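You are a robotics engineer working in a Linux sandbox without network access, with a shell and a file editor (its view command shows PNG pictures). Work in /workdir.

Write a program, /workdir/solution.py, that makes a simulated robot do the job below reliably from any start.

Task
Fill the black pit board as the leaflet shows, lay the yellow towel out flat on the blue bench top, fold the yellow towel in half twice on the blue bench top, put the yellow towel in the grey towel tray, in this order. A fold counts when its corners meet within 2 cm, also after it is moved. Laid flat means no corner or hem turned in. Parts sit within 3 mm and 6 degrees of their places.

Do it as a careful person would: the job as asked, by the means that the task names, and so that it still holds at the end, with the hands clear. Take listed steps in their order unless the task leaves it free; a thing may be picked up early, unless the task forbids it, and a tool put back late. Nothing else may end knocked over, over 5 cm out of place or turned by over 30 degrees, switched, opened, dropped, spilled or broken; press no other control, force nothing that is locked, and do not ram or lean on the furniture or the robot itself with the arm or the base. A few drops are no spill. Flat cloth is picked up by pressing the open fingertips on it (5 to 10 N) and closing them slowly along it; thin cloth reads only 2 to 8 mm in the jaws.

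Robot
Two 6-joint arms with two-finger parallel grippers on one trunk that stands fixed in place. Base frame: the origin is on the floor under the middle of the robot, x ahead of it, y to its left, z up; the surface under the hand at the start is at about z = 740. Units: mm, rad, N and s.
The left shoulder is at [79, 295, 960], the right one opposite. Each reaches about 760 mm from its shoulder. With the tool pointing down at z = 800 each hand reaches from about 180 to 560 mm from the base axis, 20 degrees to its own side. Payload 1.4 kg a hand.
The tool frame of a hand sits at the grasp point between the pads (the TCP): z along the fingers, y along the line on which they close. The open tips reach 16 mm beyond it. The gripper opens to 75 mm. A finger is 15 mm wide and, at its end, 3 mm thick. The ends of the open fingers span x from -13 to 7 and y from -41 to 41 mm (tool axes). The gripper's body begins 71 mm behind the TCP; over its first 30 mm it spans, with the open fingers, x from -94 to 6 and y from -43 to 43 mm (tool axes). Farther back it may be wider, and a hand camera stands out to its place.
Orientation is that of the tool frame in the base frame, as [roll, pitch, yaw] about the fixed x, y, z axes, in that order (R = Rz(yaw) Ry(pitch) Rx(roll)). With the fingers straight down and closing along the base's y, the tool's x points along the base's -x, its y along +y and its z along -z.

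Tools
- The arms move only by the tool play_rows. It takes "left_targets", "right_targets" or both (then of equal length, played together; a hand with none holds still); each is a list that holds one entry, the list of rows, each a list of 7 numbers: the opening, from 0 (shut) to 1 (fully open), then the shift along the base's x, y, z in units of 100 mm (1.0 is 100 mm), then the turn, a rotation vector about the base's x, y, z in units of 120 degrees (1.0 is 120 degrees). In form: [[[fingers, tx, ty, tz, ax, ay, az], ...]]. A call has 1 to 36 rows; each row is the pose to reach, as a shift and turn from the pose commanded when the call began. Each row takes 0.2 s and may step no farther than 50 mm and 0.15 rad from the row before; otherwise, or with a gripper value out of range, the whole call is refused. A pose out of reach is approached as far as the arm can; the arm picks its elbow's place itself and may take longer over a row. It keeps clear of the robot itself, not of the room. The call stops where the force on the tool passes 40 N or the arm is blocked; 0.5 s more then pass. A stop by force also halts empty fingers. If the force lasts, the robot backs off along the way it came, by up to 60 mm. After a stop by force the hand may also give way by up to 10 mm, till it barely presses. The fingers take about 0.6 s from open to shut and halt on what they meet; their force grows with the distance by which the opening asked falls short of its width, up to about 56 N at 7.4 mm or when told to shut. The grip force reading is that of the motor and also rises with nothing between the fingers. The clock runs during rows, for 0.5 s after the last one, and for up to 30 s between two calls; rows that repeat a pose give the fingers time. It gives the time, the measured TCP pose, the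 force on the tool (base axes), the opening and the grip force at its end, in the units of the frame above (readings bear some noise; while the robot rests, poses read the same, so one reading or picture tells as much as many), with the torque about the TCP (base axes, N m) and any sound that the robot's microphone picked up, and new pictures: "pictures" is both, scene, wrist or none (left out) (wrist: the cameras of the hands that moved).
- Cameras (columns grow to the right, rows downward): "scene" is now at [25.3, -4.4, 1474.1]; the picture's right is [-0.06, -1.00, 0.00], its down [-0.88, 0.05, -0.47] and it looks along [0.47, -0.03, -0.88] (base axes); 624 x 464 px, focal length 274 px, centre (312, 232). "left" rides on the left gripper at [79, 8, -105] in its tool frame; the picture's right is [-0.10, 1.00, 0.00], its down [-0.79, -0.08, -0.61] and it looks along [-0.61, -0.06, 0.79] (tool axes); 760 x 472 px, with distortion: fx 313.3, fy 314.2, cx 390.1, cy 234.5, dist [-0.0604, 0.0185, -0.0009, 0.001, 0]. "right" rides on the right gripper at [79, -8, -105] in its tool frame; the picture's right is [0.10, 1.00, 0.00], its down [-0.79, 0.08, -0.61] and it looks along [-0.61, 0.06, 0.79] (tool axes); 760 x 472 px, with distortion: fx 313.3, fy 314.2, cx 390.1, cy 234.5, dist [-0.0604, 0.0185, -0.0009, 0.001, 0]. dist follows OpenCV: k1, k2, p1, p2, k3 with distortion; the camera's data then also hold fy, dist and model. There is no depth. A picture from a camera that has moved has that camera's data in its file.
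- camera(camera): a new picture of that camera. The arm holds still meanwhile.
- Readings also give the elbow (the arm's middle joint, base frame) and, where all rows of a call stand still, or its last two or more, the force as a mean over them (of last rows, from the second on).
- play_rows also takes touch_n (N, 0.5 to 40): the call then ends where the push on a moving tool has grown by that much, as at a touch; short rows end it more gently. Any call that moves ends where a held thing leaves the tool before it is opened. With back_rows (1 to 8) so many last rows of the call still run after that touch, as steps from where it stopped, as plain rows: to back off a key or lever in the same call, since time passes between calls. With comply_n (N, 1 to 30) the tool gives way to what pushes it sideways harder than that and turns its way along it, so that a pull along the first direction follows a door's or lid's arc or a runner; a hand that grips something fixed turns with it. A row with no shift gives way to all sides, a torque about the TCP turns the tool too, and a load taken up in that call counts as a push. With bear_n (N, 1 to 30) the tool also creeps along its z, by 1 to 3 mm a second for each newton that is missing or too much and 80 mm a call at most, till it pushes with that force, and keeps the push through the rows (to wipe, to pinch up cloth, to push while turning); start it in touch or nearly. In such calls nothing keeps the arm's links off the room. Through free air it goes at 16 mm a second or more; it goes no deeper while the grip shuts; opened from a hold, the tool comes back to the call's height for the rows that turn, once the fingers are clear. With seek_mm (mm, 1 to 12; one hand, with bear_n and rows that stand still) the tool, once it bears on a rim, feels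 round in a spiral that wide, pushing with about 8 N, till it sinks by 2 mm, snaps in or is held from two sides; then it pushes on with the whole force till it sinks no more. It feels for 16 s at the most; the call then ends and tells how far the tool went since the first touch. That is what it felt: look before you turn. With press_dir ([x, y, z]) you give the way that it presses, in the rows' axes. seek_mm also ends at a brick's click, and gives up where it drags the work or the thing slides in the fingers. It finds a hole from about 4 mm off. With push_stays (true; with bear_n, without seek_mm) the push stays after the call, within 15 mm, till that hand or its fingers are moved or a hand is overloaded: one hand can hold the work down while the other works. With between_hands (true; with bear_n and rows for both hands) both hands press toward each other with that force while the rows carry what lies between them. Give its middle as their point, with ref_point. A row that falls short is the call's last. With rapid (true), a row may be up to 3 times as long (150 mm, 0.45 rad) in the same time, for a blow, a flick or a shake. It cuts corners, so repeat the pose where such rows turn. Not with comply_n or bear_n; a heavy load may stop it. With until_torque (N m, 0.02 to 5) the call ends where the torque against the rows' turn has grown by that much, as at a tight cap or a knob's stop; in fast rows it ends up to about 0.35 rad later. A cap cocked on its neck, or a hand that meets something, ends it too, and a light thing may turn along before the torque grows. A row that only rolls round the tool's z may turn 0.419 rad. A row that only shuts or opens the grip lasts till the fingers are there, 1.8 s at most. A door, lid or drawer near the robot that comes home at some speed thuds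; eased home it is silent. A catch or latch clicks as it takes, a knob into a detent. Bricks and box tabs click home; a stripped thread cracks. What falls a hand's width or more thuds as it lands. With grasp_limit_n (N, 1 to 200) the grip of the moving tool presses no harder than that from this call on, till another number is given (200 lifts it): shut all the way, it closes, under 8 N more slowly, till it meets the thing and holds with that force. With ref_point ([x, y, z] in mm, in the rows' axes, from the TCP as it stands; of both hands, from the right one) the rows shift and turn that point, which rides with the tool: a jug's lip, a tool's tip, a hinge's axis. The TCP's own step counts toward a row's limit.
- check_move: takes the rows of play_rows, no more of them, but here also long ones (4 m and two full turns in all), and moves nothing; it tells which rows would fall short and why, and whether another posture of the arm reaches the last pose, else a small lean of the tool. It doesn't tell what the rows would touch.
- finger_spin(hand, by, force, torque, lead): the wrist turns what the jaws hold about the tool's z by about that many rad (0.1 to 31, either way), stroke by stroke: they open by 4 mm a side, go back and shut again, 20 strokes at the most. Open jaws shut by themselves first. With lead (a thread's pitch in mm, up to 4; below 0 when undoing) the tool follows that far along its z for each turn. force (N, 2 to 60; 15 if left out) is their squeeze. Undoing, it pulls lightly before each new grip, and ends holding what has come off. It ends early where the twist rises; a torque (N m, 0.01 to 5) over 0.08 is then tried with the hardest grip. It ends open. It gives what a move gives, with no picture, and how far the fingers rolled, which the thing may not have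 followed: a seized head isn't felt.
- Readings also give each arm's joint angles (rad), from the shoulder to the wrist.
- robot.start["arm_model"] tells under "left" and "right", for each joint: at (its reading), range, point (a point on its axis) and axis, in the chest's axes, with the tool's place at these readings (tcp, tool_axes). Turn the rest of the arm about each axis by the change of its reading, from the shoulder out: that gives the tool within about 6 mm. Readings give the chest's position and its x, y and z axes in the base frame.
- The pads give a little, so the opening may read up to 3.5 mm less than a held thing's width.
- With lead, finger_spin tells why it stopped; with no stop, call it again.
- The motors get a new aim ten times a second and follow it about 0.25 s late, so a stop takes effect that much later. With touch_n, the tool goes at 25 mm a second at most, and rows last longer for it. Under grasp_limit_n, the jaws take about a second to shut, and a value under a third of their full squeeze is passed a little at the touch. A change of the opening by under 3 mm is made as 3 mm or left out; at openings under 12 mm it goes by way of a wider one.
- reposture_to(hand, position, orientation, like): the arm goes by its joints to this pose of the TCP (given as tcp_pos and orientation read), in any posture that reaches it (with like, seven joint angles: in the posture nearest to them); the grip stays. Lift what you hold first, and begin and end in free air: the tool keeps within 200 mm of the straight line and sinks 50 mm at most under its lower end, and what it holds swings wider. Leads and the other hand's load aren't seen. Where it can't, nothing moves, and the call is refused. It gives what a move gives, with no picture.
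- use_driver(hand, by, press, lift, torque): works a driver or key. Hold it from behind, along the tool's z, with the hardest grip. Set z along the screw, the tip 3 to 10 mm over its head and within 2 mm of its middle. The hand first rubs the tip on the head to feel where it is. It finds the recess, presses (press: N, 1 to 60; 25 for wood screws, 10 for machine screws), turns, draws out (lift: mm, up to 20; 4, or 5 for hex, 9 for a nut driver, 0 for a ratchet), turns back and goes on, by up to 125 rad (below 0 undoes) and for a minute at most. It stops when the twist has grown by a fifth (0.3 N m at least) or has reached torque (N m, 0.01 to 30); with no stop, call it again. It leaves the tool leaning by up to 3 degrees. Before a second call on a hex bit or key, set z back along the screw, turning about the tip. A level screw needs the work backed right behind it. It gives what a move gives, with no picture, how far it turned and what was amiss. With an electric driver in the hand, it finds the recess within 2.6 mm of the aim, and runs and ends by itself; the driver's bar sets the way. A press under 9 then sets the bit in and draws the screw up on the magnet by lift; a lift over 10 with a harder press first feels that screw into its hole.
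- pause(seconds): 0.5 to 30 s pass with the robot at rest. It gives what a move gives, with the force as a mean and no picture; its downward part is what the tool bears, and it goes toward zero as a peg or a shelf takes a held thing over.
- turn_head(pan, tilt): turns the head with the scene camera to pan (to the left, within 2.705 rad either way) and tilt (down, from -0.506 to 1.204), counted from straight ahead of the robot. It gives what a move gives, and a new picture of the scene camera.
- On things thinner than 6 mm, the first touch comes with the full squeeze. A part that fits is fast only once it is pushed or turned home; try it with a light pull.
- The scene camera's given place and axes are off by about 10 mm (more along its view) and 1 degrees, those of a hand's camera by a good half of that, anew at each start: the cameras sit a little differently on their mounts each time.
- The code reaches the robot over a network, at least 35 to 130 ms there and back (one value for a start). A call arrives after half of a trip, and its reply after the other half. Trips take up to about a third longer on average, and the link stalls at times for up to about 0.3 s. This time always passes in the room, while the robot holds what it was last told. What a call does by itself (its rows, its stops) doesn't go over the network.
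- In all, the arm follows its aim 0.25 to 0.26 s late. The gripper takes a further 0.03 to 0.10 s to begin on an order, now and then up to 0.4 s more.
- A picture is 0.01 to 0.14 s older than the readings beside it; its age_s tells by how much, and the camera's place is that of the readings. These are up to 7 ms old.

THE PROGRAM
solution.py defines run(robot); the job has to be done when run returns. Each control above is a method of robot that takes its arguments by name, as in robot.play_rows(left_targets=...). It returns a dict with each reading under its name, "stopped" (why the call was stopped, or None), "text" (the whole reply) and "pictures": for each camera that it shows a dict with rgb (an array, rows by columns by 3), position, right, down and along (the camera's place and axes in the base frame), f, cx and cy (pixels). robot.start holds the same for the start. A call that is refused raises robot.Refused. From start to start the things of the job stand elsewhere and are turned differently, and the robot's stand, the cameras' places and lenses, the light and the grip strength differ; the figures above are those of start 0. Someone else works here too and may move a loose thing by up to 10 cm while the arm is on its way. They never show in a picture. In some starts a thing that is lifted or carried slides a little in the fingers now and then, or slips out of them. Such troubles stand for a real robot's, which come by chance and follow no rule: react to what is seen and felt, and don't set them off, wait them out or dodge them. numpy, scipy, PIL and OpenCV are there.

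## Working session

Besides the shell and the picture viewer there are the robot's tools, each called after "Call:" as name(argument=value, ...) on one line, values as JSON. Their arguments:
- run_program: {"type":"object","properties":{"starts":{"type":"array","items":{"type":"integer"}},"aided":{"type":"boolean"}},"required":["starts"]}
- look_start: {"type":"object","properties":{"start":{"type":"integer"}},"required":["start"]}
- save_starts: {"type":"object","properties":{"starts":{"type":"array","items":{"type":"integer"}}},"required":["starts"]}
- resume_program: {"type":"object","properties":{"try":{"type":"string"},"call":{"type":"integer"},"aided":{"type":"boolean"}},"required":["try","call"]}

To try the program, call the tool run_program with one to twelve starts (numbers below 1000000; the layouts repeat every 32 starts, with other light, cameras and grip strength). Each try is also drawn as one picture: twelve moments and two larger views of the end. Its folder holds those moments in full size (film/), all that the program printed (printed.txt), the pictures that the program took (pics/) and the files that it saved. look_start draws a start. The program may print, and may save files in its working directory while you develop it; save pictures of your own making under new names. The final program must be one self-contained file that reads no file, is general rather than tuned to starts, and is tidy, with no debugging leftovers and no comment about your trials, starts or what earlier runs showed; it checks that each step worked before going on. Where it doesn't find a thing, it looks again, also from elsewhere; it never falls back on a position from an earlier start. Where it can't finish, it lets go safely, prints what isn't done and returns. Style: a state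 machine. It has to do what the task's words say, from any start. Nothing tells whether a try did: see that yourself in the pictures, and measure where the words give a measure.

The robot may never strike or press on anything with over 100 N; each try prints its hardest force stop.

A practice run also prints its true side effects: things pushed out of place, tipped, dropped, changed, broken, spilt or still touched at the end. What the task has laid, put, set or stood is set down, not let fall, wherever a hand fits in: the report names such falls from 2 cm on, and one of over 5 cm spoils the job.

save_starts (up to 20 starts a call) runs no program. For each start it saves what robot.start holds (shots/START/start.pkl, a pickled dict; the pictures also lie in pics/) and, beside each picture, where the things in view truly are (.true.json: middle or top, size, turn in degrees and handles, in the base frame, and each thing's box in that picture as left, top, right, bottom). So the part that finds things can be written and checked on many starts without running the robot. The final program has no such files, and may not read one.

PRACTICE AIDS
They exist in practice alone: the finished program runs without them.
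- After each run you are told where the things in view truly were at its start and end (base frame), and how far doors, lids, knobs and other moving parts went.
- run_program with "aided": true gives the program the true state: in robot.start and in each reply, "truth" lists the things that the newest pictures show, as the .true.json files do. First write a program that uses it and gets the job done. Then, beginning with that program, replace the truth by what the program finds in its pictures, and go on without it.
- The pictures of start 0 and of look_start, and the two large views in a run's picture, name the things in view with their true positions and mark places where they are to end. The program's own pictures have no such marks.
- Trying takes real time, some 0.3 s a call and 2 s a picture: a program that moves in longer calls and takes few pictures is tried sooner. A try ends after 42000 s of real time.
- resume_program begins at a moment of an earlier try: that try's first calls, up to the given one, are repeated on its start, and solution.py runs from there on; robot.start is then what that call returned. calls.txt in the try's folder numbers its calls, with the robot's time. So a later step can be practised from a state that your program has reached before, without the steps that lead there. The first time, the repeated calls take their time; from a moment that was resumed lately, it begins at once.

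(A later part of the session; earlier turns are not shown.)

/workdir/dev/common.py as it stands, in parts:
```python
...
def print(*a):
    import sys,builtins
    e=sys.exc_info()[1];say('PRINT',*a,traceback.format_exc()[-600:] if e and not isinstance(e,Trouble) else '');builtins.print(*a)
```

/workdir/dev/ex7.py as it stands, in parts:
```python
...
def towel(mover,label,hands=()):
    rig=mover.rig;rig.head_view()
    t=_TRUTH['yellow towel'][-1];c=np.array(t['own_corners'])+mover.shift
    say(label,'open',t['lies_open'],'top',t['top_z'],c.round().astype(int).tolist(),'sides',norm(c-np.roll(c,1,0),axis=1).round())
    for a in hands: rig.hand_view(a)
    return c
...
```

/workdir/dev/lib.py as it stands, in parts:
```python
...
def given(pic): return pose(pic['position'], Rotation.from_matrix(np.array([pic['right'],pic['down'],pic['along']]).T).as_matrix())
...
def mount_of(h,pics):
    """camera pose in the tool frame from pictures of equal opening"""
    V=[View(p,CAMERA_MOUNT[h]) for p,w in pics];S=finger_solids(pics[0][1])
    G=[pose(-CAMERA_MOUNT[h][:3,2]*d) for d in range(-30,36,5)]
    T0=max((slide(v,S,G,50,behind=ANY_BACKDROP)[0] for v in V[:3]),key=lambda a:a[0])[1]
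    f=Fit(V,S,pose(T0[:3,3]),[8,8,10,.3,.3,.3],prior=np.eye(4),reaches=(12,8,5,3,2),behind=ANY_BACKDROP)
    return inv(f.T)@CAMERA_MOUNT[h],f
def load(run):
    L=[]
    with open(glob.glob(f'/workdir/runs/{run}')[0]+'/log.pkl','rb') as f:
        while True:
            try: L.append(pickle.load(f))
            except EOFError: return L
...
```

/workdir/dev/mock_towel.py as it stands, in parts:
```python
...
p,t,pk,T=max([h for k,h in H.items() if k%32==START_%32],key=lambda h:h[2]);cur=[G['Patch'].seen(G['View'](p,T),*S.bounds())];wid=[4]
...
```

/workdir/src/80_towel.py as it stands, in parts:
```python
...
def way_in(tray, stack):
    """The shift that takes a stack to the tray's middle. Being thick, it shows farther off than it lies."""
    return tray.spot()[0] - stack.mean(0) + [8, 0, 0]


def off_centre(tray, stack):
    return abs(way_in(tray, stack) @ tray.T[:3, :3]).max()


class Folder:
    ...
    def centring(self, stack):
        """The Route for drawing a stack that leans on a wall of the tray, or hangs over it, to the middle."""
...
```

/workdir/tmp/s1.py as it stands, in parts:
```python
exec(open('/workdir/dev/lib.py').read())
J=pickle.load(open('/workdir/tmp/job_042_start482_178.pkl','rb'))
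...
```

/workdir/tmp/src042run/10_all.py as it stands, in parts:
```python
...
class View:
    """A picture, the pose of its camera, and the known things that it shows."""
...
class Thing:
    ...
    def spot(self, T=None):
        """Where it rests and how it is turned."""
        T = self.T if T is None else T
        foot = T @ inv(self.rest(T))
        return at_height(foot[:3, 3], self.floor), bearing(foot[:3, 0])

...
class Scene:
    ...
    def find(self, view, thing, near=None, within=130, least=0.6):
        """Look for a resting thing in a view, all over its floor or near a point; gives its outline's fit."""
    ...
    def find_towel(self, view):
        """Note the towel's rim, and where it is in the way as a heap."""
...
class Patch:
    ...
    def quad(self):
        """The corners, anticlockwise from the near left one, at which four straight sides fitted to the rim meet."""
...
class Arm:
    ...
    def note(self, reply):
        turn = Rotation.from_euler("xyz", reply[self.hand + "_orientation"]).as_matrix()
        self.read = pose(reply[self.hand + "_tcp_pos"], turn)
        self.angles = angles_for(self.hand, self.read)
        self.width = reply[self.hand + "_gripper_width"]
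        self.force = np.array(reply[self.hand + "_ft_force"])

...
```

```bash
cd /workdir; export OMP_NUM_THREADS=1; sed -n 8,24p dev/mock_towel.py | cut -c1-200; cat > tmp/t1.py <<'P'
exec(open('/workdir/dev/lib.py').read())
J=pickle.load(open('/workdir/tmp/job_042_start507_198.pkl','rb'));S=J.scene
for t in [*S.parts]:
    if t.seat is None: t.T=None
L=load('042_start507');p=L[517][2]['pictures']['scene'];v=View(p,given(p)@J.rig.head_error)
for a in J.arms.values(): a.held=None;a.note(L[517][2])
S.find_towel(v);S.tray.T=S.find(v,S.tray,least=.5).T
q=S.towel.quad();print(q.round(),S.tray.spot(),way_in(S.tray,q),off_centre(S.tray,q))
r=J.folder.centring(q);print(r and (r.cost,[(a.hand,[T[:3,3].round() for T in P]) for a,P in r.paths.items()]))
P
python tmp/t1.py
```

```text
for p,q in zip(S.parts,W.parts): p.seat=q.seat
def flat(q): return G['Patch'](np.vstack([q[k]+np.outer(np.linspace(0,1,150,endpoint=False),q[(k+1)%4]-q[k]) for k in range(4)]))
p,t,pk,T=max([h for k,h in H.items() if k%32==START_%32],key=lambda h:h[2]);cur=[G['Patch'].seen(G['View'](p,T),*S.bounds())];wid=[4]
G['Patch'].seen=staticmethod(lambda *a,**k:cur[0])
J.survey=lambda:(J.mover.park(),S.find_towel(None),S.note_tray(S.tray.T));S.note_tray(S.tray.T)
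pr=m.play_rows
def play(**k):
    r=pr(**k)
    for h,a in m.arms.items(): a.width=max(a.width,wid[0]);r[h+'_gripper_width']=a.width
    return r
m.play_rows=play
d0=G['Stroker'].displacement;G['Stroker'].displacement=lambda s,a,p:(d0(s,a,p)[0]*0,0)
def after(o,n,f,pre=None):
    g=getattr(o,n)
    def h(*a,**k):
        if pre: pre(*a)
        r=g(*a,**k);f(r,*a);return rTraceback (most recent call last):
  File "/workdir/tmp/t1.py", line 2, in <module>
    J=pickle.load(open('/workdir/tmp/job_042_start507_198.pkl','rb'));S=J.scene
                  ~~~~^^^^^^^^^^^^^^^^^^^^^^^^^^^^^^^^^^^^^^^^^^^^^^
FileNotFoundError: [Errno 2] No such file or directory: '/workdir/tmp/job_042_start507_198.pkl'
```

```bash
cd /workdir; export OMP_NUM_THREADS=1; sed -i 's/507_198/507_518/' tmp/t1.py; python tmp/t1.py; sed -n 25,36p dev/mock_towel.py | cut -c1-260
```

```text
    setattr(o,n,h)
def setq(q): cur[0]=flat(q)
after(J.spreader,'slide_tray',lambda r,s:setattr(S.tray,'T',shifted(S.tray.T,s)))
after(J.spreader,'spread',lambda r,f,pl:r and setq(square(*pl[1:])));after(J.spreader,'draw_near',lambda r,pl:setq(square(*pl[1:],280)))
after(J.folder,'fold',lambda *a:wid.__setitem__(0,7),lambda st:setq(st))
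after(J.spreader,'shake_out',lambda r,pl:(wid.__setitem__(0,4),setq(square(*pl[1:],270))))
def half(r,paths,m):
    s=cur[0].quad()
    if m is G['END']: wid[0]=10;setq(np.where(np.array([1,0,0,1])[:,None]>0,s,(s+s[[1,0,3,2]])/2))
    if m is G['STACK']: setq(square(*S.tray.spot(),150))
after(J.stroker,'lay',half)
J.check_board=lambda:J.finish;J.stage=J.see_towel;J.run()Traceback (most recent call last):
  File "/workdir/tmp/t1.py", line 6, in <module>
    for a in J.arms.values(): a.held=None;a.note(L[517][2])
                                          ~~~~~~^^^^^^^^^^^
  File "/workdir/src/50_arms.py", line 88, in note
    turn = Rotation.from_euler("xyz", reply[self.hand + "_orientation"]).as_matrix()
                                      ~~~~~^^^^^^^^^^^^^^^^^^^^^^^^^^^^
KeyError: 'left_orientation'
```

```bash
cd /workdir; export OMP_NUM_THREADS=1; sed -i 's/a.note(L\[517\]\[2\])/a.note(L[516][2])/' tmp/t1.py; python tmp/t1.py; grep -n -B3 "should" tmp/mock_start1/log.txt tmp/mock_start12/log.txt | cut -c1-200 | head -14
```

```text
[[ 511.  -45.  740.]
 [ 520. -185.  740.]
 [ 666. -170.  740.]
 [ 687.  -36.  740.]] (array([ 607.79, -146.15,  740.  ]), 1.6504449881916223) [ 19.83 -37.     0.  ] 38.458632686426085
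(np.float64(0.4841015222024917), [('right', [array([ 591., -163.,  765.]), array([ 589., -148.,  766.]), array([ 593., -154.,  803.]), array([ 602., -168.,  804.]), array([ 610., -179.,  791.])])])
tmp/mock_start1/log.txt-12-  14  41.1 #24 shut CORNER [('l', [357, 160], '-89/25/9', '-90/25/19', 'miss', [0, 0, -4], [-11, 6, -7], 4), ('r', [357, -80], '89/25/-9', '90/25/-19', 'miss', [0, 0, -4], [
tmp/mock_start1/log.txt-13-  14  42.6 #25 lifted [(4, [357, 160, 38]), (12, [356, -80, 38])] 
tmp/mock_start1/log.txt-14-  15  42.6 #27 letgo [('l', [357, 160, 38], 4), ('r', [356, -80, 38], 12)] 
tmp/mock_start1/log.txt:15:  15  46.0 #29 pinch TROUBLE a pinch has not taken the layers it should
tmp/mock_start1/log.txt:16:  15  46.0 #29 PRINT Setback: a pinch has not taken the layers it should. 
--
tmp/mock_start1/log.txt-21-  16  65.1 #40 shut CORNER [('l', [357, 160], '-89/15/9', '-90/15/19', 'miss', [0, 0, -3], [-10, 5, -6], 4), ('r', [357, -80], '89/25/-9', '90/25/-19', 'miss', [0, 0, -4], [
tmp/mock_start1/log.txt-22-  16  66.6 #41 lifted [(4, [357, 160, 38]), (12, [356, -80, 38])] 
tmp/mock_start1/log.txt-23-  17  66.6 #43 letgo [('l', [357, 160, 38], 4), ('r', [356, -80, 38], 12)] 
tmp/mock_start1/log.txt:24:  17  70.0 #45 pinch TROUBLE a pinch has not taken the layers it should
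tmp/mock_start1/log.txt:25:  17  70.0 #45 PRINT Setback: a pinch has not taken the layers it should. 
--
tmp/mock_start1/log.txt-37-  19 113.8 #70 shut CORNER [('l', [357, 160], '-89/25/9', '-90/25/19', 'miss', [0, 0, -4], [-11, 6, -7], 4), ('r', [357, -79], '89/15/-9', '90/15/-19', 'miss', [0, 0, -3], [
tmp/mock_start1/log.txt-38-  19 115.3 #71 lifted [(4, [357, 160, 38]), (12, [357, -80, 38])] 
```

Call:
run_program(starts=[513,515,516,518,521,524,527,528,532,535,537,541], aided=true)

```text
start 513: the program ran to its end; ended at 657 s after 438 calls; force stops 0; side effects: pk marker on the floor; picture: runs/045_start513/film.png
truly, at the start (base frame, mm): black pit board middle [580.0, 337.0, 763.0], turned -154.0 degrees; red wheel nut middle [366.0, 477.0, 750.0], turned 8.0 degrees; red wheel nut middle [472.0, 564.0, 750.0], turned -87.0 degrees; blue wheel nut middle [356.0, 359.0, 750.0], turned 19.0 degrees; blue wheel nut middle [420.0, 636.0, 750.0], turned 39.0 degrees; wheel nut socket middle [389.0, 247.0, 761.0], turned 28.0 degrees; orange paint marker middle [355.0, -227.0, 747.0], turned 2.0 degrees; green valve tool middle [347.0, -69.0, 746.0], turned 160.0 degrees; tyre pressure tester middle [425.0, -207.0, 747.0], turned -9.0 degrees; yellow towel middle [589.0, -4.0, 759.0], its own corners [[558.0, 65.0, 743.0], [474.0, -20.0, 743.0], [722.0, -113.0, 743.0], [623.0, 95.0, 744.0]], 38% lying open; blue bench top top [648.0, 80.0, 740.0], turned -90.0 degrees; tray top [567.0, -243.0, 744.0], turned -89.0 degrees; grey towel tray middle [567.0, -243.0, 752.0], turned -89.0 degrees
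truly, at the end (base frame, mm): black pit board middle [580.0, 337.0, 763.0], turned -154.0 degrees; red wheel nut middle [673.0, 338.0, 764.0], turned -76.0 degrees; red wheel nut middle [637.0, 410.0, 764.0], turned -153.0 degrees; blue wheel nut middle [522.0, 264.0, 764.0], turned 26.0 degrees; blue wheel nut middle [487.0, 335.0, 764.0], turned -93.0 degrees; wheel nut socket middle [564.0, 370.0, 775.0], turned 115.0 degrees; green valve tool middle [599.0, 299.0, 800.0], turned -124.0 degrees; tyre pressure tester middle [425.0, -207.0, 747.0], turned -9.0 degrees; yellow towel middle [607.0, -11.0, 753.0], its own corners [[521.0, 44.0, 758.0], [470.0, -34.0, 743.0], [734.0, -128.0, 743.0], [658.0, 148.0, 745.0]], 56% lying open; blue bench top top [648.0, 80.0, 740.0], turned -90.0 degrees; tray top [567.0, -243.0, 744.0], turned -89.0 degrees
Setback: the arm was stopped on its way.
Setback: the arm was stopped on its way.
Setback: the arm was stopped on its way.
Setback: the towel is out of reach.
Setback: the towel is out of reach.
Not done: the paint marker is not on the board; the pressure tester is not on the board; the towel is not folded twice; the towel is not in the tray, or the tray is not back in its place.

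start 515: the program ran to its end; ended at 676 s after 470 calls; force stops 0; side effects: none; picture: runs/045_start515/film.png
truly, at the start (base frame, mm): black pit board middle [537.0, 357.0, 763.0], turned -106.0 degrees; red wheel nut middle [245.0, 510.0, 750.0], turned 98.0 degrees; red wheel nut middle [339.0, 53.0, 750.0], turned 170.0 degrees; blue wheel nut middle [271.0, 302.0, 750.0], turned 84.0 degrees; blue wheel nut middle [386.0, 390.0, 750.0], turned 13.0 degrees; wheel nut socket middle [358.0, 225.0, 761.0], turned 152.0 degrees; orange paint marker middle [288.0, -264.0, 747.0], turned 16.0 degrees; green valve tool middle [244.0, 48.0, 746.0], turned -174.0 degrees; tyre pressure tester middle [352.0, -159.0, 747.0], turned -9.0 degrees; yellow towel middle [501.0, 45.0, 757.0], its own corners [[478.0, 90.0, 743.0], [395.0, 43.0, 743.0], [625.0, -65.0, 743.0], [523.0, 159.0, 745.0]], 46% lying open; blue bench top top [548.0, 80.0, 740.0], turned -90.0 degrees; tray top [554.0, -218.0, 744.0], turned -59.0 degrees; grey towel tray middle [554.0, -218.0, 752.0], turned -59.0 degrees; leaflet middle [768.0, 317.0, 873.0], turned -86.0 degrees
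truly, at the end (base frame, mm): black pit board middle [537.0, 357.0, 763.0], turned -106.0 degrees; red wheel nut middle [522.0, 449.0, 764.0], turned 133.0 degrees; red wheel nut middle [599.0, 426.0, 764.0], turned -46.0 degrees; blue wheel nut middle [475.0, 288.0, 764.0], turned 74.0 degrees; blue wheel nut middle [552.0, 265.0, 764.0], turned -166.0 degrees; wheel nut socket middle [501.0, 368.0, 775.0], turned -106.0 degrees; orange paint marker middle [590.0, 382.0, 817.0], turned 92.0 degrees; green valve tool middle [577.0, 345.0, 800.0], turned -17.0 degrees; tyre pressure tester middle [569.0, 307.0, 818.0], turned 70.0 degrees; yellow towel middle [548.0, -229.0, 757.0], its own corners [[459.0, -209.0, 747.0], [453.0, -189.0, 766.0], [450.0, -184.0, 752.0], [458.0, -202.0, 752.0]], 27% lying open; blue bench top top [548.0, 80.0, 740.0], turned -90.0 degrees; tray top [552.0, -225.0, 744.0], turned -60.0 degrees
Setback: the towel has slipped or caught on something.
The board is filled, and the folded towel lies in the tray.

start 516: the program ran to its end; ended at 708 s after 499 calls; force stops 0; side effects: none; picture: runs/045_start516/film.png
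truly, at the start (base frame, mm): black pit board middle [594.0, 250.0, 763.0], turned -104.0 degrees; red wheel nut middle [509.0, 493.0, 750.0], turned -66.0 degrees; red wheel nut middle [367.0, 432.0, 750.0], turned -178.0 degrees; blue wheel nut middle [468.0, 60.0, 750.0], turned 163.0 degrees; blue wheel nut middle [331.0, -16.0, 750.0], turned 155.0 degrees; wheel nut socket middle [407.0, 325.0, 761.0], turned -37.0 degrees; orange paint marker middle [319.0, -450.0, 747.0], turned -2.0 degrees; green valve tool middle [281.0, -227.0, 746.0], turned 165.0 degrees; tyre pressure tester middle [364.0, -334.0, 747.0], turned -7.0 degrees; yellow towel middle [507.0, -131.0, 760.0], its own corners [[411.0, -111.0, 743.0], [419.0, -198.0, 743.0], [670.0, -127.0, 743.0], [453.0, -37.0, 769.0]], 33% lying open; blue bench top top [598.0, -70.0, 740.0], turned -90.0 degrees; grey towel tray middle [545.0, -379.0, 752.0], turned -108.0 degrees
truly, at the end (base frame, mm): black pit board middle [594.0, 250.0, 763.0], turned -104.0 degrees; red wheel nut middle [574.0, 340.0, 764.0], turned -57.0 degrees; red wheel nut middle [652.0, 323.0, 764.0], turned 77.0 degrees; blue wheel nut middle [535.0, 178.0, 764.0], turned -107.0 degrees; blue wheel nut middle [612.0, 159.0, 764.0], turned -75.0 degrees; wheel nut socket middle [557.0, 259.0, 775.0], turned 76.0 degrees; orange paint marker middle [644.0, 277.0, 817.0], turned 110.0 degrees; green valve tool middle [635.0, 240.0, 800.0], turned -74.0 degrees; tyre pressure tester middle [622.0, 203.0, 818.0], turned -93.0 degrees; yellow towel middle [405.0, -28.0, 746.0], its own corners [[562.0, -165.0, 749.0], [271.0, -172.0, 743.0], [309.0, 107.0, 743.0], [511.0, 127.0, 743.0]], 87% lying open; blue bench top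 top [598.0, -70.0, 740.0], turned -90.0 degrees; tray top [545.0, -379.0, 744.0], turned -108.0 degrees
Setback: the pit board is not to be seen.
Setback: the pit board is not to be seen.
Setback: the pit board is not to be seen.
Setback: the pit board is not to be seen.
Setback: the bench's edges are unclear.
Setback: the pit board is not to be seen.
Setback: the pit board is not to be seen.
Setback: the pit board is not to be seen.
Setback: the pit board is not to be seen.
Setback: the towel is not where it was seen.
Setback: a pinch has not taken the layers it should.
Setback: the towel is not where it was seen.
Setback: a pinch has not taken the layers it should.
Setback: a pinch has not taken the layers it should.
Setback: a pinch has not taken the layers it should.
Setback: the towel is not where it was seen.
Setback: the towel is not where it was seen.
Not done: the towel is not folded twice; the towel is not in the tray, or the tray is not back in its place.

start 518: the program ran to its end; ended at 633 s after 430 calls; force stops 0; side effects: none; picture: runs/045_start518/film.png
truly, at the start (base frame, mm): black pit board middle [555.0, 352.0, 763.0], turned 78.0 degrees; red wheel nut middle [357.0, 228.0, 750.0], turned -114.0 degrees; red wheel nut middle [395.0, 102.0, 750.0], turned 27.0 degrees; blue wheel nut middle [573.0, 146.0, 750.0], turned 166.0 degrees; blue wheel nut middle [351.0, 297.0, 750.0], turned 91.0 degrees; wheel nut socket middle [279.0, 202.0, 761.0], turned -169.0 degrees; orange paint marker middle [303.0, -238.0, 747.0], turned 9.0 degrees; green valve tool middle [339.0, -34.0, 746.0], turned -172.0 degrees; tyre pressure tester middle [370.0, -249.0, 747.0], turned -5.0 degrees; yellow towel middle [553.0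, -2.0, 757.0], its own corners [[514.0, 56.0, 743.0], [439.0, -37.0, 743.0], [683.0, -40.0, 743.0], [629.0, 119.0, 745.0]], 37% lying open; tray top [523.0, -279.0, 744.0], turned -85.0 degrees; grey towel tray middle [523.0, -279.0, 752.0], turned -85.0 degrees
truly, at the end (base frame, mm): black pit board middle [555.0, 352.0, 763.0], turned 78.0 degrees; red wheel nut middle [498.0, 279.0, 764.0], turned 139.0 degrees; red wheel nut middle [577.0, 262.0, 764.0], turned 136.0 degrees; blue wheel nut middle [611.0, 427.0, 764.0], turned -164.0 degrees; blue wheel nut middle [533.0, 443.0, 764.0], turned 138.0 degrees; wheel nut socket middle [592.0, 345.0, 775.0], turned -14.0 degrees; orange paint marker middle [507.0, 324.0, 817.0], turned 110.0 degrees; green valve tool middle [514.0, 362.0, 800.0], turned 137.0 degrees; tyre pressure tester middle [524.0, 398.0, 818.0], turned 88.0 degrees; yellow towel middle [511.0, -281.0, 756.0], its own corners [[436.0, -214.0, 754.0], [434.0, -220.0, 748.0], [429.0, -228.0, 771.0], [427.0, -228.0, 766.0]], 27% lying open; blue bench top top [598.0, 30.0, 740.0], turned -90.0 degrees; tray top [523.0, -279.0, 744.0], turned -85.0 degrees
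The board is filled, and the folded towel lies in the tray.

start 521: the program ran to its end; ended at 571 s after 393 calls; force stops 0; side effects: none; picture: runs/045_start521/film.png
truly, at the start (base frame, mm): black pit board middle [546.0, 397.0, 763.0], turned -122.0 degrees; red wheel nut middle [451.0, 152.0, 750.0], turned 135.0 degrees; red wheel nut middle [315.0, 344.0, 750.0], turned 8.0 degrees; blue wheel nut middle [376.0, -73.0, 750.0], turned -61.0 degrees; blue wheel nut middle [350.0, 486.0, 750.0], turned 132.0 degrees; wheel nut socket middle [612.0, 180.0, 761.0], turned -90.0 degrees; orange paint marker middle [337.0, -238.0, 747.0], turned -20.0 degrees; green valve tool middle [288.0, -29.0, 746.0], turned 162.0 degrees; tyre pressure tester middle [424.0, -261.0, 747.0], turned 19.0 degrees; yellow towel middle [585.0, -21.0, 756.0], its own corners [[538.0, 47.0, 743.0], [464.0, -46.0, 743.0], [722.0, -124.0, 743.0], [634.0, 120.0, 745.0]], 50% lying open; blue bench top top [598.0, 30.0, 740.0], turned -90.0 degrees; tray top [618.0, -282.0, 744.0], turned -92.0 degrees
truly, at the end (base frame, mm): black pit board middle [546.0, 397.0, 763.0], turned -122.0 degrees; red wheel nut middle [556.0, 489.0, 764.0], turned 177.0 degrees; red wheel nut middle [624.0, 447.0, 764.0], turned 118.0 degrees; blue wheel nut middle [536.0, 304.0, 764.0], turned 57.0 degrees; blue wheel nut middle [467.0, 346.0, 764.0], turned 58.0 degrees; wheel nut socket middle [514.0, 417.0, 775.0], turned -122.0 degrees; orange paint marker middle [603.0, 407.0, 817.0], turned 92.0 degrees; green valve tool middle [581.0, 375.0, 800.0], turned 103.0 degrees; tyre pressure tester middle [564.0, 343.0, 818.0], turned 100.0 degrees; yellow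 towel middle [612.0, -278.0, 757.0], its own corners [[543.0, -215.0, 747.0], [548.0, -210.0, 751.0], [541.0, -201.0, 757.0], [534.0, -214.0, 765.0]], 28% lying open; blue bench top top [598.0, 30.0, 740.0], turned -90.0 degrees; tray top [618.0, -282.0, 744.0], turned -92.0 degrees
The board is filled, and the folded towel lies in the tray.

start 524: the program ran to its end; ended at 612 s after 438 calls; force stops 0; side effects: none; picture: runs/045_start524/film.png
truly, at the start (base frame, mm): black pit board middle [579.0, 300.0, 763.0], turned 98.0 degrees; red wheel nut middle [310.0, 531.0, 750.0], turned 30.0 degrees; red wheel nut middle [403.0, 247.0, 750.0], turned -158.0 degrees; blue wheel nut middle [394.0, 475.0, 750.0], turned -123.0 degrees; blue wheel nut middle [393.0, 160.0, 750.0], turned -75.0 degrees; wheel nut socket middle [308.0, 340.0, 761.0], turned -170.0 degrees; orange paint marker middle [317.0, -342.0, 747.0], turned 0.0 degrees; green valve tool middle [376.0, -112.0, 746.0], turned -161.0 degrees; tyre pressure tester middle [373.0, -328.0, 747.0], turned 5.0 degrees; yellow towel middle [512.0, 2.0, 757.0], its own corners [[480.0, 39.0, 743.0], [401.0, -36.0, 743.0], [650.0, -95.0, 743.0], [507.0, 109.0, 746.0]], 45% lying open; blue bench top top [598.0, 30.0, 740.0], turned -90.0 degrees; tray top [580.0, -257.0, 744.0], turned -72.0 degrees; grey towel tray middle [580.0, -257.0, 752.0], turned -72.0 degrees
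truly, at the end (base frame, mm): black pit board middle [579.0, 300.0, 763.0], turned 98.0 degrees; red wheel nut middle [551.0, 211.0, 764.0], turned -81.0 degrees; red wheel nut middle [630.0, 223.0, 764.0], turned 158.0 degrees; blue wheel nut middle [608.0, 389.0, 764.0], turned -82.0 degrees; blue wheel nut middle [528.0, 379.0, 764.0], turned 98.0 degrees; wheel nut socket middle [617.0, 305.0, 775.0], turned -81.0 degrees; orange paint marker middle [544.0, 258.0, 817.0], turned 133.0 degrees; green valve tool middle [538.0, 295.0, 800.0], turned 54.0 degrees; tyre pressure tester middle [535.0, 333.0, 818.0], turned 109.0 degrees; yellow towel middle [574.0, -255.0, 757.0], its own corners [[489.0, -200.0, 747.0], [493.0, -198.0, 752.0], [493.0, -195.0, 765.0], [488.0, -213.0, 768.0]], 26% lying open; blue bench top top [598.0, 30.0, 740.0], turned -90.0 degrees; tray top [585.0, -262.0, 744.0], turned -73.0 degrees
The board is filled, and the folded towel lies in the tray.

start 527: the program ran to its end; ended at 565 s after 395 calls; force stops 0; side effects: none; picture: runs/045_start527/film.png
truly, at the start (base frame, mm): black pit board middle [528.0, 266.0, 763.0], turned 68.0 degrees; red wheel nut middle [267.0, 435.0, 750.0], turned -25.0 degrees; red wheel nut middle [339.0, 146.0, 750.0], turned 77.0 degrees; blue wheel nut middle [426.0, 66.0, 750.0], turned 49.0 degrees; blue wheel nut middle [272.0, 324.0, 750.0], turned 60.0 degrees; wheel nut socket middle [277.0, 240.0, 761.0], turned 20.0 degrees; orange paint marker middle [280.0, -421.0, 747.0], turned 9.0 degrees; green valve tool middle [291.0, -207.0, 746.0], turned 167.0 degrees; tyre pressure tester middle [345.0, -331.0, 747.0], turned 8.0 degrees; yellow towel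 middle [492.0, -145.0, 757.0], its own corners [[457.0, -73.0, 743.0], [375.0, -159.0, 743.0], [623.0, -245.0, 743.0], [506.0, -35.0, 745.0]], 42% lying open; blue bench top top [548.0, -70.0, 740.0], turned -90.0 degrees; tray top [545.0, -389.0, 744.0], turned -72.0 degrees; grey towel tray middle [545.0, -389.0, 752.0], turned -72.0 degrees
truly, at the end (base frame, mm): black pit board middle [528.0, 266.0, 763.0], turned 68.0 degrees; red wheel nut middle [534.0, 174.0, 764.0], turned -114.0 degrees; red wheel nut middle [459.0, 203.0, 764.0], turned 8.0 degrees; blue wheel nut middle [522.0, 359.0, 764.0], turned -171.0 degrees; blue wheel nut middle [596.0, 329.0, 764.0], turned -52.0 degrees; wheel nut socket middle [563.0, 252.0, 775.0], turned -19.0 degrees; orange paint marker middle [476.0, 247.0, 817.0], turned 102.0 degrees; green valve tool middle [489.0, 281.0, 800.0], turned 23.0 degrees; tyre pressure tester middle [505.0, 317.0, 818.0], turned 79.0 degrees; yellow towel middle [537.0, -379.0, 756.0], its own corners [[454.0, -337.0, 747.0], [451.0, -328.0, 752.0], [447.0, -324.0, 764.0], [456.0, -333.0, 768.0]], 27% lying open; blue bench top top [548.0, -70.0, 740.0], turned -90.0 degrees; tray top [545.0, -389.0, 744.0], turned -72.0 degrees
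The board is filled, and the folded towel lies in the tray.

start 528: the program ran to its end; ended at 583 s after 405 calls; force stops 0; side effects: none; picture: runs/045_start528/film.png
truly, at the start (base frame, mm): black pit board middle [572.0, 188.0, 763.0], turned 142.0 degrees; red wheel nut middle [362.0, 298.0, 750.0], turned 109.0 degrees; red wheel nut middle [459.0, 525.0, 750.0], turned 57.0 degrees; blue wheel nut middle [589.0, 409.0, 750.0], turned 14.0 degrees; blue wheel nut middle [369.0, 93.0, 750.0], turned 1.0 degrees; wheel nut socket middle [437.0, -99.0, 761.0], turned -77.0 degrees; orange paint marker middle [363.0, -414.0, 747.0], turned 1.0 degrees; green valve tool middle [433.0, -210.0, 746.0], turned 146.0 degrees; tyre pressure tester middle [416.0, -380.0, 747.0], turned -2.0 degrees; yellow towel middle [574.0, -140.0, 760.0], its own corners [[492.0, -99.0, 743.0], [479.0, -197.0, 743.0], [727.0, -152.0, 743.0], [553.0, -38.0, 748.0]], 33% lying open; blue bench top top [648.0, -70.0, 740.0], turned -90.0 degrees; tray top [629.0, -397.0, 744.0], turned -72.0 degrees
truly, at the end (base frame, mm): black pit board middle [572.0, 188.0, 763.0], turned 142.0 degrees; red wheel nut middle [663.0, 169.0, 764.0], turned 10.0 degrees; wheel nut socket middle [596.0, 218.0, 775.0], turned -37.0 degrees; orange paint marker middle [578.0, 132.0, 817.0], turned 99.0 degrees; yellow towel middle [509.0, -110.0, 751.0], its own corners [[501.0, -9.0, 743.0], [335.0, -76.0, 747.0], [540.0, -285.0, 743.0], [674.0, -32.0, 744.0]], 65% lying open; blue bench top top [648.0, -70.0, 740.0], turned -90.0 degrees; tray top [629.0, -397.0, 744.0], turned -72.0 degrees; grey towel tray middle [629.0, -397.0, 752.0], turned -72.0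 degrees
Setback: a pinch has not taken the layers it should.
Setback: a pinch has not taken the layers it should.
Setback: a pinch has not taken the layers it should.
Setback: a pinch has not taken the layers it should.
Setback: there is no clear way for the arm.
Setback: there is no clear way for the arm.
Setback: there is no clear way for the arm.
Setback: there is no clear way for the arm.
Setback: there is no clear way for the arm.
Setback: there is no clear way for the arm.
Setback: there is no clear way for the arm.
Setback: there is no clear way for the arm.
Setback: there is no clear way for the arm.
Setback: there is no clear way for the arm.
Setback: there is no clear way for the arm.
Setback: there is no clear way for the arm.
Setback: there is no clear way for the arm.
Could not get clear: there is no clear way for the arm.
Not done: the towel is not folded twice; the towel is not in the tray, or the tray is not back in its place.

start 532: the program ran to its end; ended at 636 s after 430 calls; force stops 0; side effects: none; picture: runs/045_start532/film.png
truly, at the start (base frame, mm): black pit board middle [556.0, 356.0, 763.0], turned -162.0 degrees; red wheel nut middle [481.0, 520.0, 750.0], turned -69.0 degrees; red wheel nut middle [456.0, 119.0, 750.0], turned 137.0 degrees; blue wheel nut middle [353.0, 430.0, 750.0], turned -7.0 degrees; blue wheel nut middle [356.0, 167.0, 750.0], turned -101.0 degrees; wheel nut socket middle [569.0, 195.0, 761.0], turned -68.0 degrees; orange paint marker middle [417.0, -319.0, 747.0], turned 5.0 degrees; green valve tool middle [354.0, -60.0, 746.0], turned 177.0 degrees; tyre pressure tester middle [494.0, -332.0, 747.0], turned 18.0 degrees; yellow towel middle [550.0, -31.0, 760.0], its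 own corners [[537.0, 31.0, 743.0], [430.0, -29.0, 743.0], [667.0, -123.0, 743.0], [616.0, 64.0, 745.0]], 34% lying open; blue bench top top [648.0, 30.0, 740.0], turned -90.0 degrees; tray top [705.0, -289.0, 744.0], turned -73.0 degrees
truly, at the end (base frame, mm): black pit board middle [556.0, 356.0, 763.0], turned -162.0 degrees; red wheel nut middle [624.0, 419.0, 764.0], turned -102.0 degrees; red wheel nut middle [648.0, 344.0, 764.0], turned 78.0 degrees; blue wheel nut middle [488.0, 292.0, 764.0], turned 18.0 degrees; blue wheel nut middle [464.0, 369.0, 764.0], turned -101.0 degrees; wheel nut socket middle [544.0, 393.0, 775.0], turned 17.0 degrees; orange paint marker middle [606.0, 328.0, 817.0], turned 141.0 degrees; green valve tool middle [569.0, 316.0, 800.0], turned 48.0 degrees; tyre pressure tester middle [534.0, 303.0, 818.0], turned 29.0 degrees; yellow towel middle [694.0, -295.0, 757.0], its own corners [[614.0, -234.0, 753.0], [616.0, -245.0, 747.0], [620.0, -234.0, 767.0], [612.0, -232.0, 765.0]], 26% lying open; blue bench top top [648.0, 30.0, 740.0], turned -90.0 degrees; tray top [705.0, -289.0, 744.0], turned -73.0 degrees
Setback: the towel is not where it was seen.
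The board is filled, and the folded towel lies in the tray.

start 535: the program ran to its end; ended at 1148 s after 664 calls; force stops 0; side effects: none; picture: runs/045_start535/film.png
truly, at the start (base frame, mm): black pit board middle [526.0, 323.0, 763.0], turned -119.0 degrees; red wheel nut middle [255.0, 308.0, 750.0], turned 157.0 degrees; red wheel nut middle [409.0, 506.0, 750.0], turned -174.0 degrees; blue wheel nut middle [541.0, 90.0, 750.0], turned -92.0 degrees; blue wheel nut middle [398.0, 131.0, 750.0], turned -163.0 degrees; wheel nut socket middle [344.0, 229.0, 761.0], turned 92.0 degrees; orange paint marker middle [247.0, -368.0, 747.0], turned -7.0 degrees; green valve tool middle [248.0, -179.0, 746.0], turned -169.0 degrees; tyre pressure tester middle [326.0, -352.0, 747.0], turned -18.0 degrees; yellow towel middle [492.0, -66.0, 759.0], its own corners [[471.0, -21.0, 743.0], [379.0, -76.0, 743.0], [619.0, -179.0, 745.0], [515.0, 25.0, 748.0]], 41% lying open; blue bench top top [548.0, -20.0, 740.0], turned -90.0 degrees; tray top [592.0, -311.0, 744.0], turned -120.0 degrees; grey towel tray middle [592.0, -311.0, 752.0], turned -120.0 degrees
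truly, at the end (base frame, mm): black pit board middle [526.0, 323.0, 763.0], turned -119.0 degrees; red wheel nut middle [602.0, 377.0, 764.0], turned 123.0 degrees; red wheel nut middle [531.0, 416.0, 764.0], turned -178.0 degrees; blue wheel nut middle [521.0, 231.0, 764.0], turned 179.0 degrees; blue wheel nut middle [450.0, 269.0, 764.0], turned -120.0 degrees; wheel nut socket middle [493.0, 342.0, 775.0], turned 60.0 degrees; orange paint marker middle [583.0, 336.0, 817.0], turned 79.0 degrees; green valve tool middle [563.0, 303.0, 800.0], turned 76.0 degrees; tyre pressure tester middle [547.0, 269.0, 818.0], turned 57.0 degrees; yellow towel middle [592.0, -305.0, 757.0], its own corners [[554.0, -220.0, 747.0], [565.0, -216.0, 774.0], [566.0, -203.0, 757.0], [562.0, -211.0, 753.0]], 27% lying open; blue bench top top [548.0, -20.0, 740.0], turned -90.0 degrees; tray top [592.0, -311.0, 744.0], turned -120.0 degrees
Setback: a pinch has not taken the layers it should.
Setback: a pinch has not taken the layers it should.
Setback: a pinch has not taken the layers it should.
Setback: a pinch has not taken the layers it should.
The board is filled, and the folded towel lies in the tray.

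start 537: the program ran to its end; ended at 658 s after 430 calls; force stops 0; side effects: none; picture: runs/045_start537/film.png
truly, at the start (base frame, mm): black pit board middle [470.0, 298.0, 763.0], turned -78.0 degrees; red wheel nut middle [379.0, 526.0, 750.0], turned 172.0 degrees; red wheel nut middle [211.0, 241.0, 750.0], turned -50.0 degrees; blue wheel nut middle [331.0, 237.0, 750.0], turned 83.0 degrees; blue wheel nut middle [282.0, 348.0, 750.0], turned 133.0 degrees; wheel nut socket middle [288.0, 449.0, 761.0], turned -132.0 degrees; orange paint marker middle [210.0, -257.0, 747.0], turned -1.0 degrees; green valve tool middle [308.0, -160.0, 746.0], turned -173.0 degrees; tyre pressure tester middle [281.0, -289.0, 747.0], turned -15.0 degrees; yellow towel middle [461.0, 13.0, 757.0], its own corners [[419.0, 72.0, 743.0], [344.0, -25.0, 743.0], [593.0, -41.0, 743.0], [540.0, 140.0, 745.0]], 42% lying open; blue bench top top [498.0, 30.0, 740.0], turned -90.0 degrees; tray top [518.0, -211.0, 744.0], turned -83.0 degrees; grey towel tray middle [518.0, -211.0, 752.0], turned -83.0 degrees; leaflet middle [715.0, 265.0, 873.0], turned -91.0 degrees
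truly, at the end (base frame, mm): black pit board middle [470.0, 298.0, 763.0], turned -78.0 degrees; red wheel nut middle [491.0, 388.0, 764.0], turned 103.0 degrees; red wheel nut middle [414.0, 372.0, 764.0], turned -78.0 degrees; blue wheel nut middle [448.0, 207.0, 764.0], turned 44.0 degrees; blue wheel nut middle [526.0, 224.0, 764.0], turned -16.0 degrees; wheel nut socket middle [433.0, 289.0, 775.0], turned 104.0 degrees; orange paint marker middle [504.0, 342.0, 817.0], turned 46.0 degrees; green valve tool middle [511.0, 306.0, 800.0], turned 41.0 degrees; tyre pressure tester middle [520.0, 266.0, 818.0], turned 11.0 degrees; yellow towel middle [521.0, -210.0, 756.0], its own corners [[435.0, -145.0, 752.0], [450.0, -135.0, 760.0], [467.0, -150.0, 764.0], [437.0, -152.0, 747.0]], 26% lying open; blue bench top top [498.0, 30.0, 740.0], turned -90.0 degrees; tray top [517.0, -217.0, 744.0], turned -85.0 degrees
Setback: the towel has slipped or caught on something.
Setback: a pinch has not taken the layers it should.
The board is filled, and the folded towel lies in the tray.

start 541: the program ran to its end; ended at 707 s after 450 calls; force stops 0; side effects: none; picture: runs/045_start541/film.png
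truly, at the start (base frame, mm): black pit board middle [489.0, 125.0, 763.0], turned -24.0 degrees; red wheel nut middle [284.0, 212.0, 750.0], turned 159.0 degrees; red wheel nut middle [250.0, 49.0, 750.0], turned -49.0 degrees; blue wheel nut middle [339.0, -157.0, 750.0], turned -7.0 degrees; blue wheel nut middle [464.0, 386.0, 750.0], turned 146.0 degrees; wheel nut socket middle [255.0, -131.0, 761.0], turned 165.0 degrees; orange paint marker middle [358.0, -541.0, 747.0], turned -9.0 degrees; green valve tool middle [228.0, -242.0, 746.0], turned 164.0 degrees; tyre pressure tester middle [325.0, -342.0, 747.0], turned -24.0 degrees; yellow towel middle [508.0, -161.0, 760.0], its own corners [[477.0, -99.0, 743.0], [397.0, -195.0, 743.0], [644.0, -238.0, 743.0], [523.0, -51.0, 744.0]], 38% lying open; blue bench top top [548.0, -120.0, 740.0], turned -90.0 degrees; tray top [543.0, -426.0, 744.0], turned -94.0 degrees; grey towel tray middle [543.0, -426.0, 752.0], turned -94.0 degrees
truly, at the end (base frame, mm): black pit board middle [489.0, 125.0, 763.0], turned -24.0 degrees; red wheel nut middle [429.0, 196.0, 764.0], turned 156.0 degrees; red wheel nut middle [396.0, 123.0, 764.0], turned -25.0 degrees; blue wheel nut middle [582.0, 126.0, 764.0], turned 95.0 degrees; blue wheel nut middle [549.0, 55.0, 764.0], turned 156.0 degrees; wheel nut socket middle [474.0, 90.0, 775.0], turned 156.0 degrees; orange paint marker middle [472.0, 177.0, 817.0], turned 9.0 degrees; green valve tool middle [506.0, 164.0, 800.0], turned 173.0 degrees; tyre pressure tester middle [544.0, 146.0, 818.0], turned 63.0 degrees; yellow towel middle [541.0, -422.0, 756.0], its own corners [[471.0, -352.0, 747.0], [478.0, -346.0, 753.0], [467.0, -349.0, 758.0], [475.0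, -356.0, 766.0]], 26% lying open; blue bench top top [548.0, -120.0, 740.0], turned -90.0 degrees; tray top [542.0, -433.0, 744.0], turned -95.0 degrees
Setback: there is no clear way for the arm.
Setback: the arm was stopped on its way.
The board is filled, and the folded towel lies in the tray.
```

```bash
cd /workdir; for s in 513 515 516 518 521 524 527 528 532 535 537 541; do echo "== $s $(tail -1 runs/045_start$s/log.txt | cut -c1-12)"; grep -E ">(fold_again|stow|centre_stack)" runs/045_start$s/log.txt | sed -E 's/ q01 [^|]*\| open [0-9.]+//; s/^ *[0-9]+ +[0-9.]+ //' | cut -c1-190; done
```

```text
== 513 2570 657.4 #
== 515 3576 675.9 #
#421 >fold_again area 0.508 sides [307 151 300 144] flaw 8 pairs [319,230,3]+[-1,4,6] [292,-68,4]+[-4,9,9]
#437 >stow area 0.266 sides [159 155 161 138] flaw 7 at [314,216,3] rel [[-2,5,5],[2,27,6],[0,19,19]] GAP 28 flat 27
#447 >stow area 0.266 sides [159 154 161 138] flaw 7 at [314,216,3] rel [[-2,5,5],[2,27,6],[0,19,19]] GAP 28 flat 27
#463 >centre_stack area 0.292 sides [175 153 162 154] flaw 11 at [459,-209,7] rel [[-9,25,5],[-1,7,5],[-6,20,19]] GAP 28 flat 27
== 516 3412 708.1 #
== 518 3342 632.5 #
#389 >fold_again area 0.505 sides [298 149 302 147] flaw 7 pairs [312,217,4]+[9,5,12] [300,-80,3]+[10,21,6]
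#405 >stow area 0.261 sides [150 155 155 146] flaw 6 at [311,212,4] rel [[7,5,6],[-5,0,18],[-1,1,22]] GAP 22 flat 13
#421 >centre_stack area 0.285 sides [162 159 154 160] flaw 13 at [434,-220,8] rel [[2,6,6],[-7,-8,18],[-5,-8,23]] GAP 25 flat 17
== 521 2944 571.2 #
#351 >fold_again area 0.514 sides [305 150 303 147] flaw 9 pairs [305,270,3]+[8,2,6] [304,-28,3]+[-1,10,7]
#367 >stow area 0.271 sides [157 159 152 150] flaw 8 at [301,260,3] rel [[5,3,4],[2,14,10],[-3,5,18]] GAP 19 flat 14
#384 >centre_stack area 0.304 sides [168 169 150 168] flaw 12 at [543,-215,7] rel [[5,5,4],[-2,14,10],[-9,1,18]] GAP 20 flat 15
== 524 3122 611.7 #
#371 >fold_again area 0.512 sides [305 149 301 148] flaw 9 pairs [292,223,3]+[3,5,3] [284,-74,3]+[-1,12,6]
#387 >stow area 0.266 sides [162 156 149 145] flaw 11 at [288,217,3] rel [[3,6,3],[7,15,18],[-3,-1,21]] GAP 24 flat 19
#397 >stow area 0.266 sides [163 156 148 145] flaw 11 at [288,217,3] rel [[3,6,3],[7,15,18],[-3,-1,21]] GAP 24 flat 19
#413 >centre_stack area 0.263 sides [146 166 131 169] flaw 13 at [476,-158,5] rel [[3,4,7],[-2,13,19],[-5,2,39]] GAP 39 flat 13
#429 >centre_stack area 0.300 sides [164 166 154 167] flaw 12 at [489,-200,7] rel [[4,2,5],[4,5,18],[-1,-13,21]] GAP 25 flat 19
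== 527 2802 564.9 #
#356 >fold_again area 0.521 sides [304 154 303 148] flaw 9 pairs [342,127,3]+[3,4,6] [285,-164,3]+[-9,13,1]
#372 >stow area 0.260 sides [159 152 147 147] flaw 7 at [334,127,3] rel [[0,5,5],[0,11,16],[4,3,21]] GAP 22 flat 11
#388 >centre_stack area 0.289 sides [168 152 158 161] flaw 11 at [454,-337,7] rel [[-3,9,5],[-7,13,17],[2,4,21]] GAP 23 flat 15
== 528 2550 583.0 #
== 532 3439 636.1 #
#388 >fold_again area 0.523 sides [306 154 303 148] flaw 12 pairs [350,228,3]+[0,8,7] [335,-54,3]+[16,-17,0] [351,-71,3]+[-16,17,0]
#404 >stow area 0.267 sides [157 151 157 149] flaw 9 at [345,220,3] rel [[0,9,6],[14,16,17],[13,11,33]] GAP 37 flat 21
#421 >centre_stack area 0.294 sides [162 154 157 173] flaw 11 at [616,-245,7] rel [[-2,11,6],[-4,13,18],[4,11,20]] GAP 23 flat 14
== 535 7818 1148.0 
#624 >fold_again area 0.515 sides [306 154 302 144] flaw 11 pairs [295,202,3]+[2,10,7] [294,-92,3]+[-14,13,4]
#640 >stow area 0.255 sides [156 155 149 141] flaw 10 at [288,198,3] rel [[1,9,5],[6,19,9],[6,10,27]] GAP 29 flat 20
#657 >centre_stack area 0.292 sides [165 163 148 166] flaw 13 at [554,-220,7] rel [[8,9,6],[12,17,10],[11,4,27]] GAP 29 flat 21
== 537 3226 657.5 #
#369 >fold_again area 0.513 sides [304 149 301 149] flaw 9 pairs [307,87,3]+[4,11,3] [320,-208,7]+[-18,13,4]
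#383 >fold_again area 0.502 sides [301 149 292 148] flaw 8 pairs [307,77,3]+[3,11,3] [317,-208,6]+[22,-8,0] [339,-216,6]+[-22,8,0]
#399 >stow area 0.265 sides [160 140 148 165] flaw 13 at [299,24,3] rel [[1,10,4],[22,20,13],[37,1,20]] GAP 42 flat 37
#415 >centre_stack area 0.295 sides [166 146 153 183] flaw 20 at [439,-297,7] rel [[-2,6,5],[13,17,13],[30,3,17]] GAP 35 flat 32
#425 >centre_stack area 0.295 sides [164 149 149 186] flaw 16 at [437,-152,7] rel [[-2,7,5],[13,17,13],[30,2,17]] GAP 35 flat 32
== 541 3442 706.9 #
#396 >fold_again area 0.517 sides [303 151 304 149] flaw 10 pairs [307,-64,3]+[11,8,9] [308,-358,3]+[-15,13,6]
#412 >stow area 0.263 sides [161 151 145 153] flaw 11 at [306,-67,3] rel [[9,8,6],[3,9,11],[11,0,19]] GAP 22 flat 12
#422 >stow area 0.263 sides [161 151 145 153] flaw 11 at [306,-67,3] rel [[9,8,6],[3,9,11],[11,0,19]] GAP 22 flat 12
#439 >centre_stack area 0.289 sides [161 156 154 169] flaw 12 at [471,-352,7] rel [[7,6,6],[-4,3,11],[4,-4,19]] GAP 20 flat 11
```

```bash
cd /workdir; grep -n -E "locate|pick|stop|PRINT|hand_over|uncover" runs/045_start513/log.txt | sed -n '8,40p' | cut -c1-210
```

```text
24: 502 139.4 #109 seat TROUBLE the arm was stopped on its way
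25: 502 139.4 #109 seat_part TROUBLE the arm was stopped on its way
26: 502 139.4 #109 PRINT Setback: the arm was stopped on its way. 
29: 542 156.4 #120 locate ('blue wheel nut', (array([368., 356., 749.]), np.float64(1.0)), [369.0, 354.0, 750.0])
30: 570 167.1 #128 pick l w35.0 hold [ 0.6  0.  23.8] tilt -9.7
31: 576 169.0 #129   stop: stopped in row 5 (left hand): the held thing left the tool; the commanded pose is now the measured one
32: 576 169.0 #129 seat TROUBLE the arm was stopped on its way
33: 576 169.0 #129 seat_part TROUBLE the arm was stopped on its way
34: 576 169.0 #129 PRINT Setback: the arm was stopped on its way. 
45: 643 192.3 #144 locate ('blue wheel nut', (array([407., 351., 749.]), np.float64(1.0)), [408.0, 349.0, 750.0])
46: 664 200.3 #151 pick l w35.6 hold [ 3.9  0.  24.6] tilt -19.9
54: 719 215.6 #169 locate ('blue wheel nut', (array([420., 640., 750.]), np.float64(1.0)), [420.0, 636.0, 750.0])
55: 745 224.2 #177 pick l w35.3 hold [ 5.6  0.  24.9] tilt -20.1
61: 810 240.2 #191 locate ('socket', (array([387., 248., 761.]), np.float64(1.0)), [389.0, 247.0, 761.0])
62: 837 249.6 #198 pick l w31.4 hold [10.9 -0.  44.8] tilt -20.0
73: 941 272.3 #222 locate ('valve tool', (array([344., -69., 747.]), np.float64(-0.0)), [347.0, -69.0, 746.0])
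74: 961 280.1 #229 pick r w12.2 hold [-12.8   0.   17.9] tilt 70.0
75:1041 301.7 #244 hand_over l w11.9 hold [23.8 -0.  52.7] tilt -29.9
91:1161 332.0 #277 locate ('paint marker', (array([ 350., -224.,  747.]), np.float64(-0.0)), [355.0, -227.0, 747.0])
92:1187 340.8 #284 pick r w13.5 hold [-25.7  -0.   22.3] tilt 69.2
93:1200 344.1 #286   stop: stopped in row 12 (right hand): the held thing left the tool; the commanded pose is now the measured one
94:1200 344.1 #286 hand_over TROUBLE the arm was stopped on its way
95:1200 344.1 #286 seat_part TROUBLE the arm was stopped on its way
96:1200 344.1 #286 PRINT Setback: the arm was stopped on its way. 
98:1328 386.1 #305 locate ('paint marker', False, False)
104:1476 407.9 #320 uncover_part 
105:1570 445.2 #336 locate ('paint marker', False, False)
107:1570 445.2 #336 uncover_part TROUBLE the towel is out of reach
108:1570 445.2 #336 PRINT Setback: the towel is out of reach. 
110:1660 484.9 #355 locate ('paint marker', False, False)
116:1968 516.2 #370 uncover_part 
117:2079 550.5 #386 locate ('paint marker', False, False)
119:2080 550.5 #386 uncover_part TROUBLE the towel is out of reach
```

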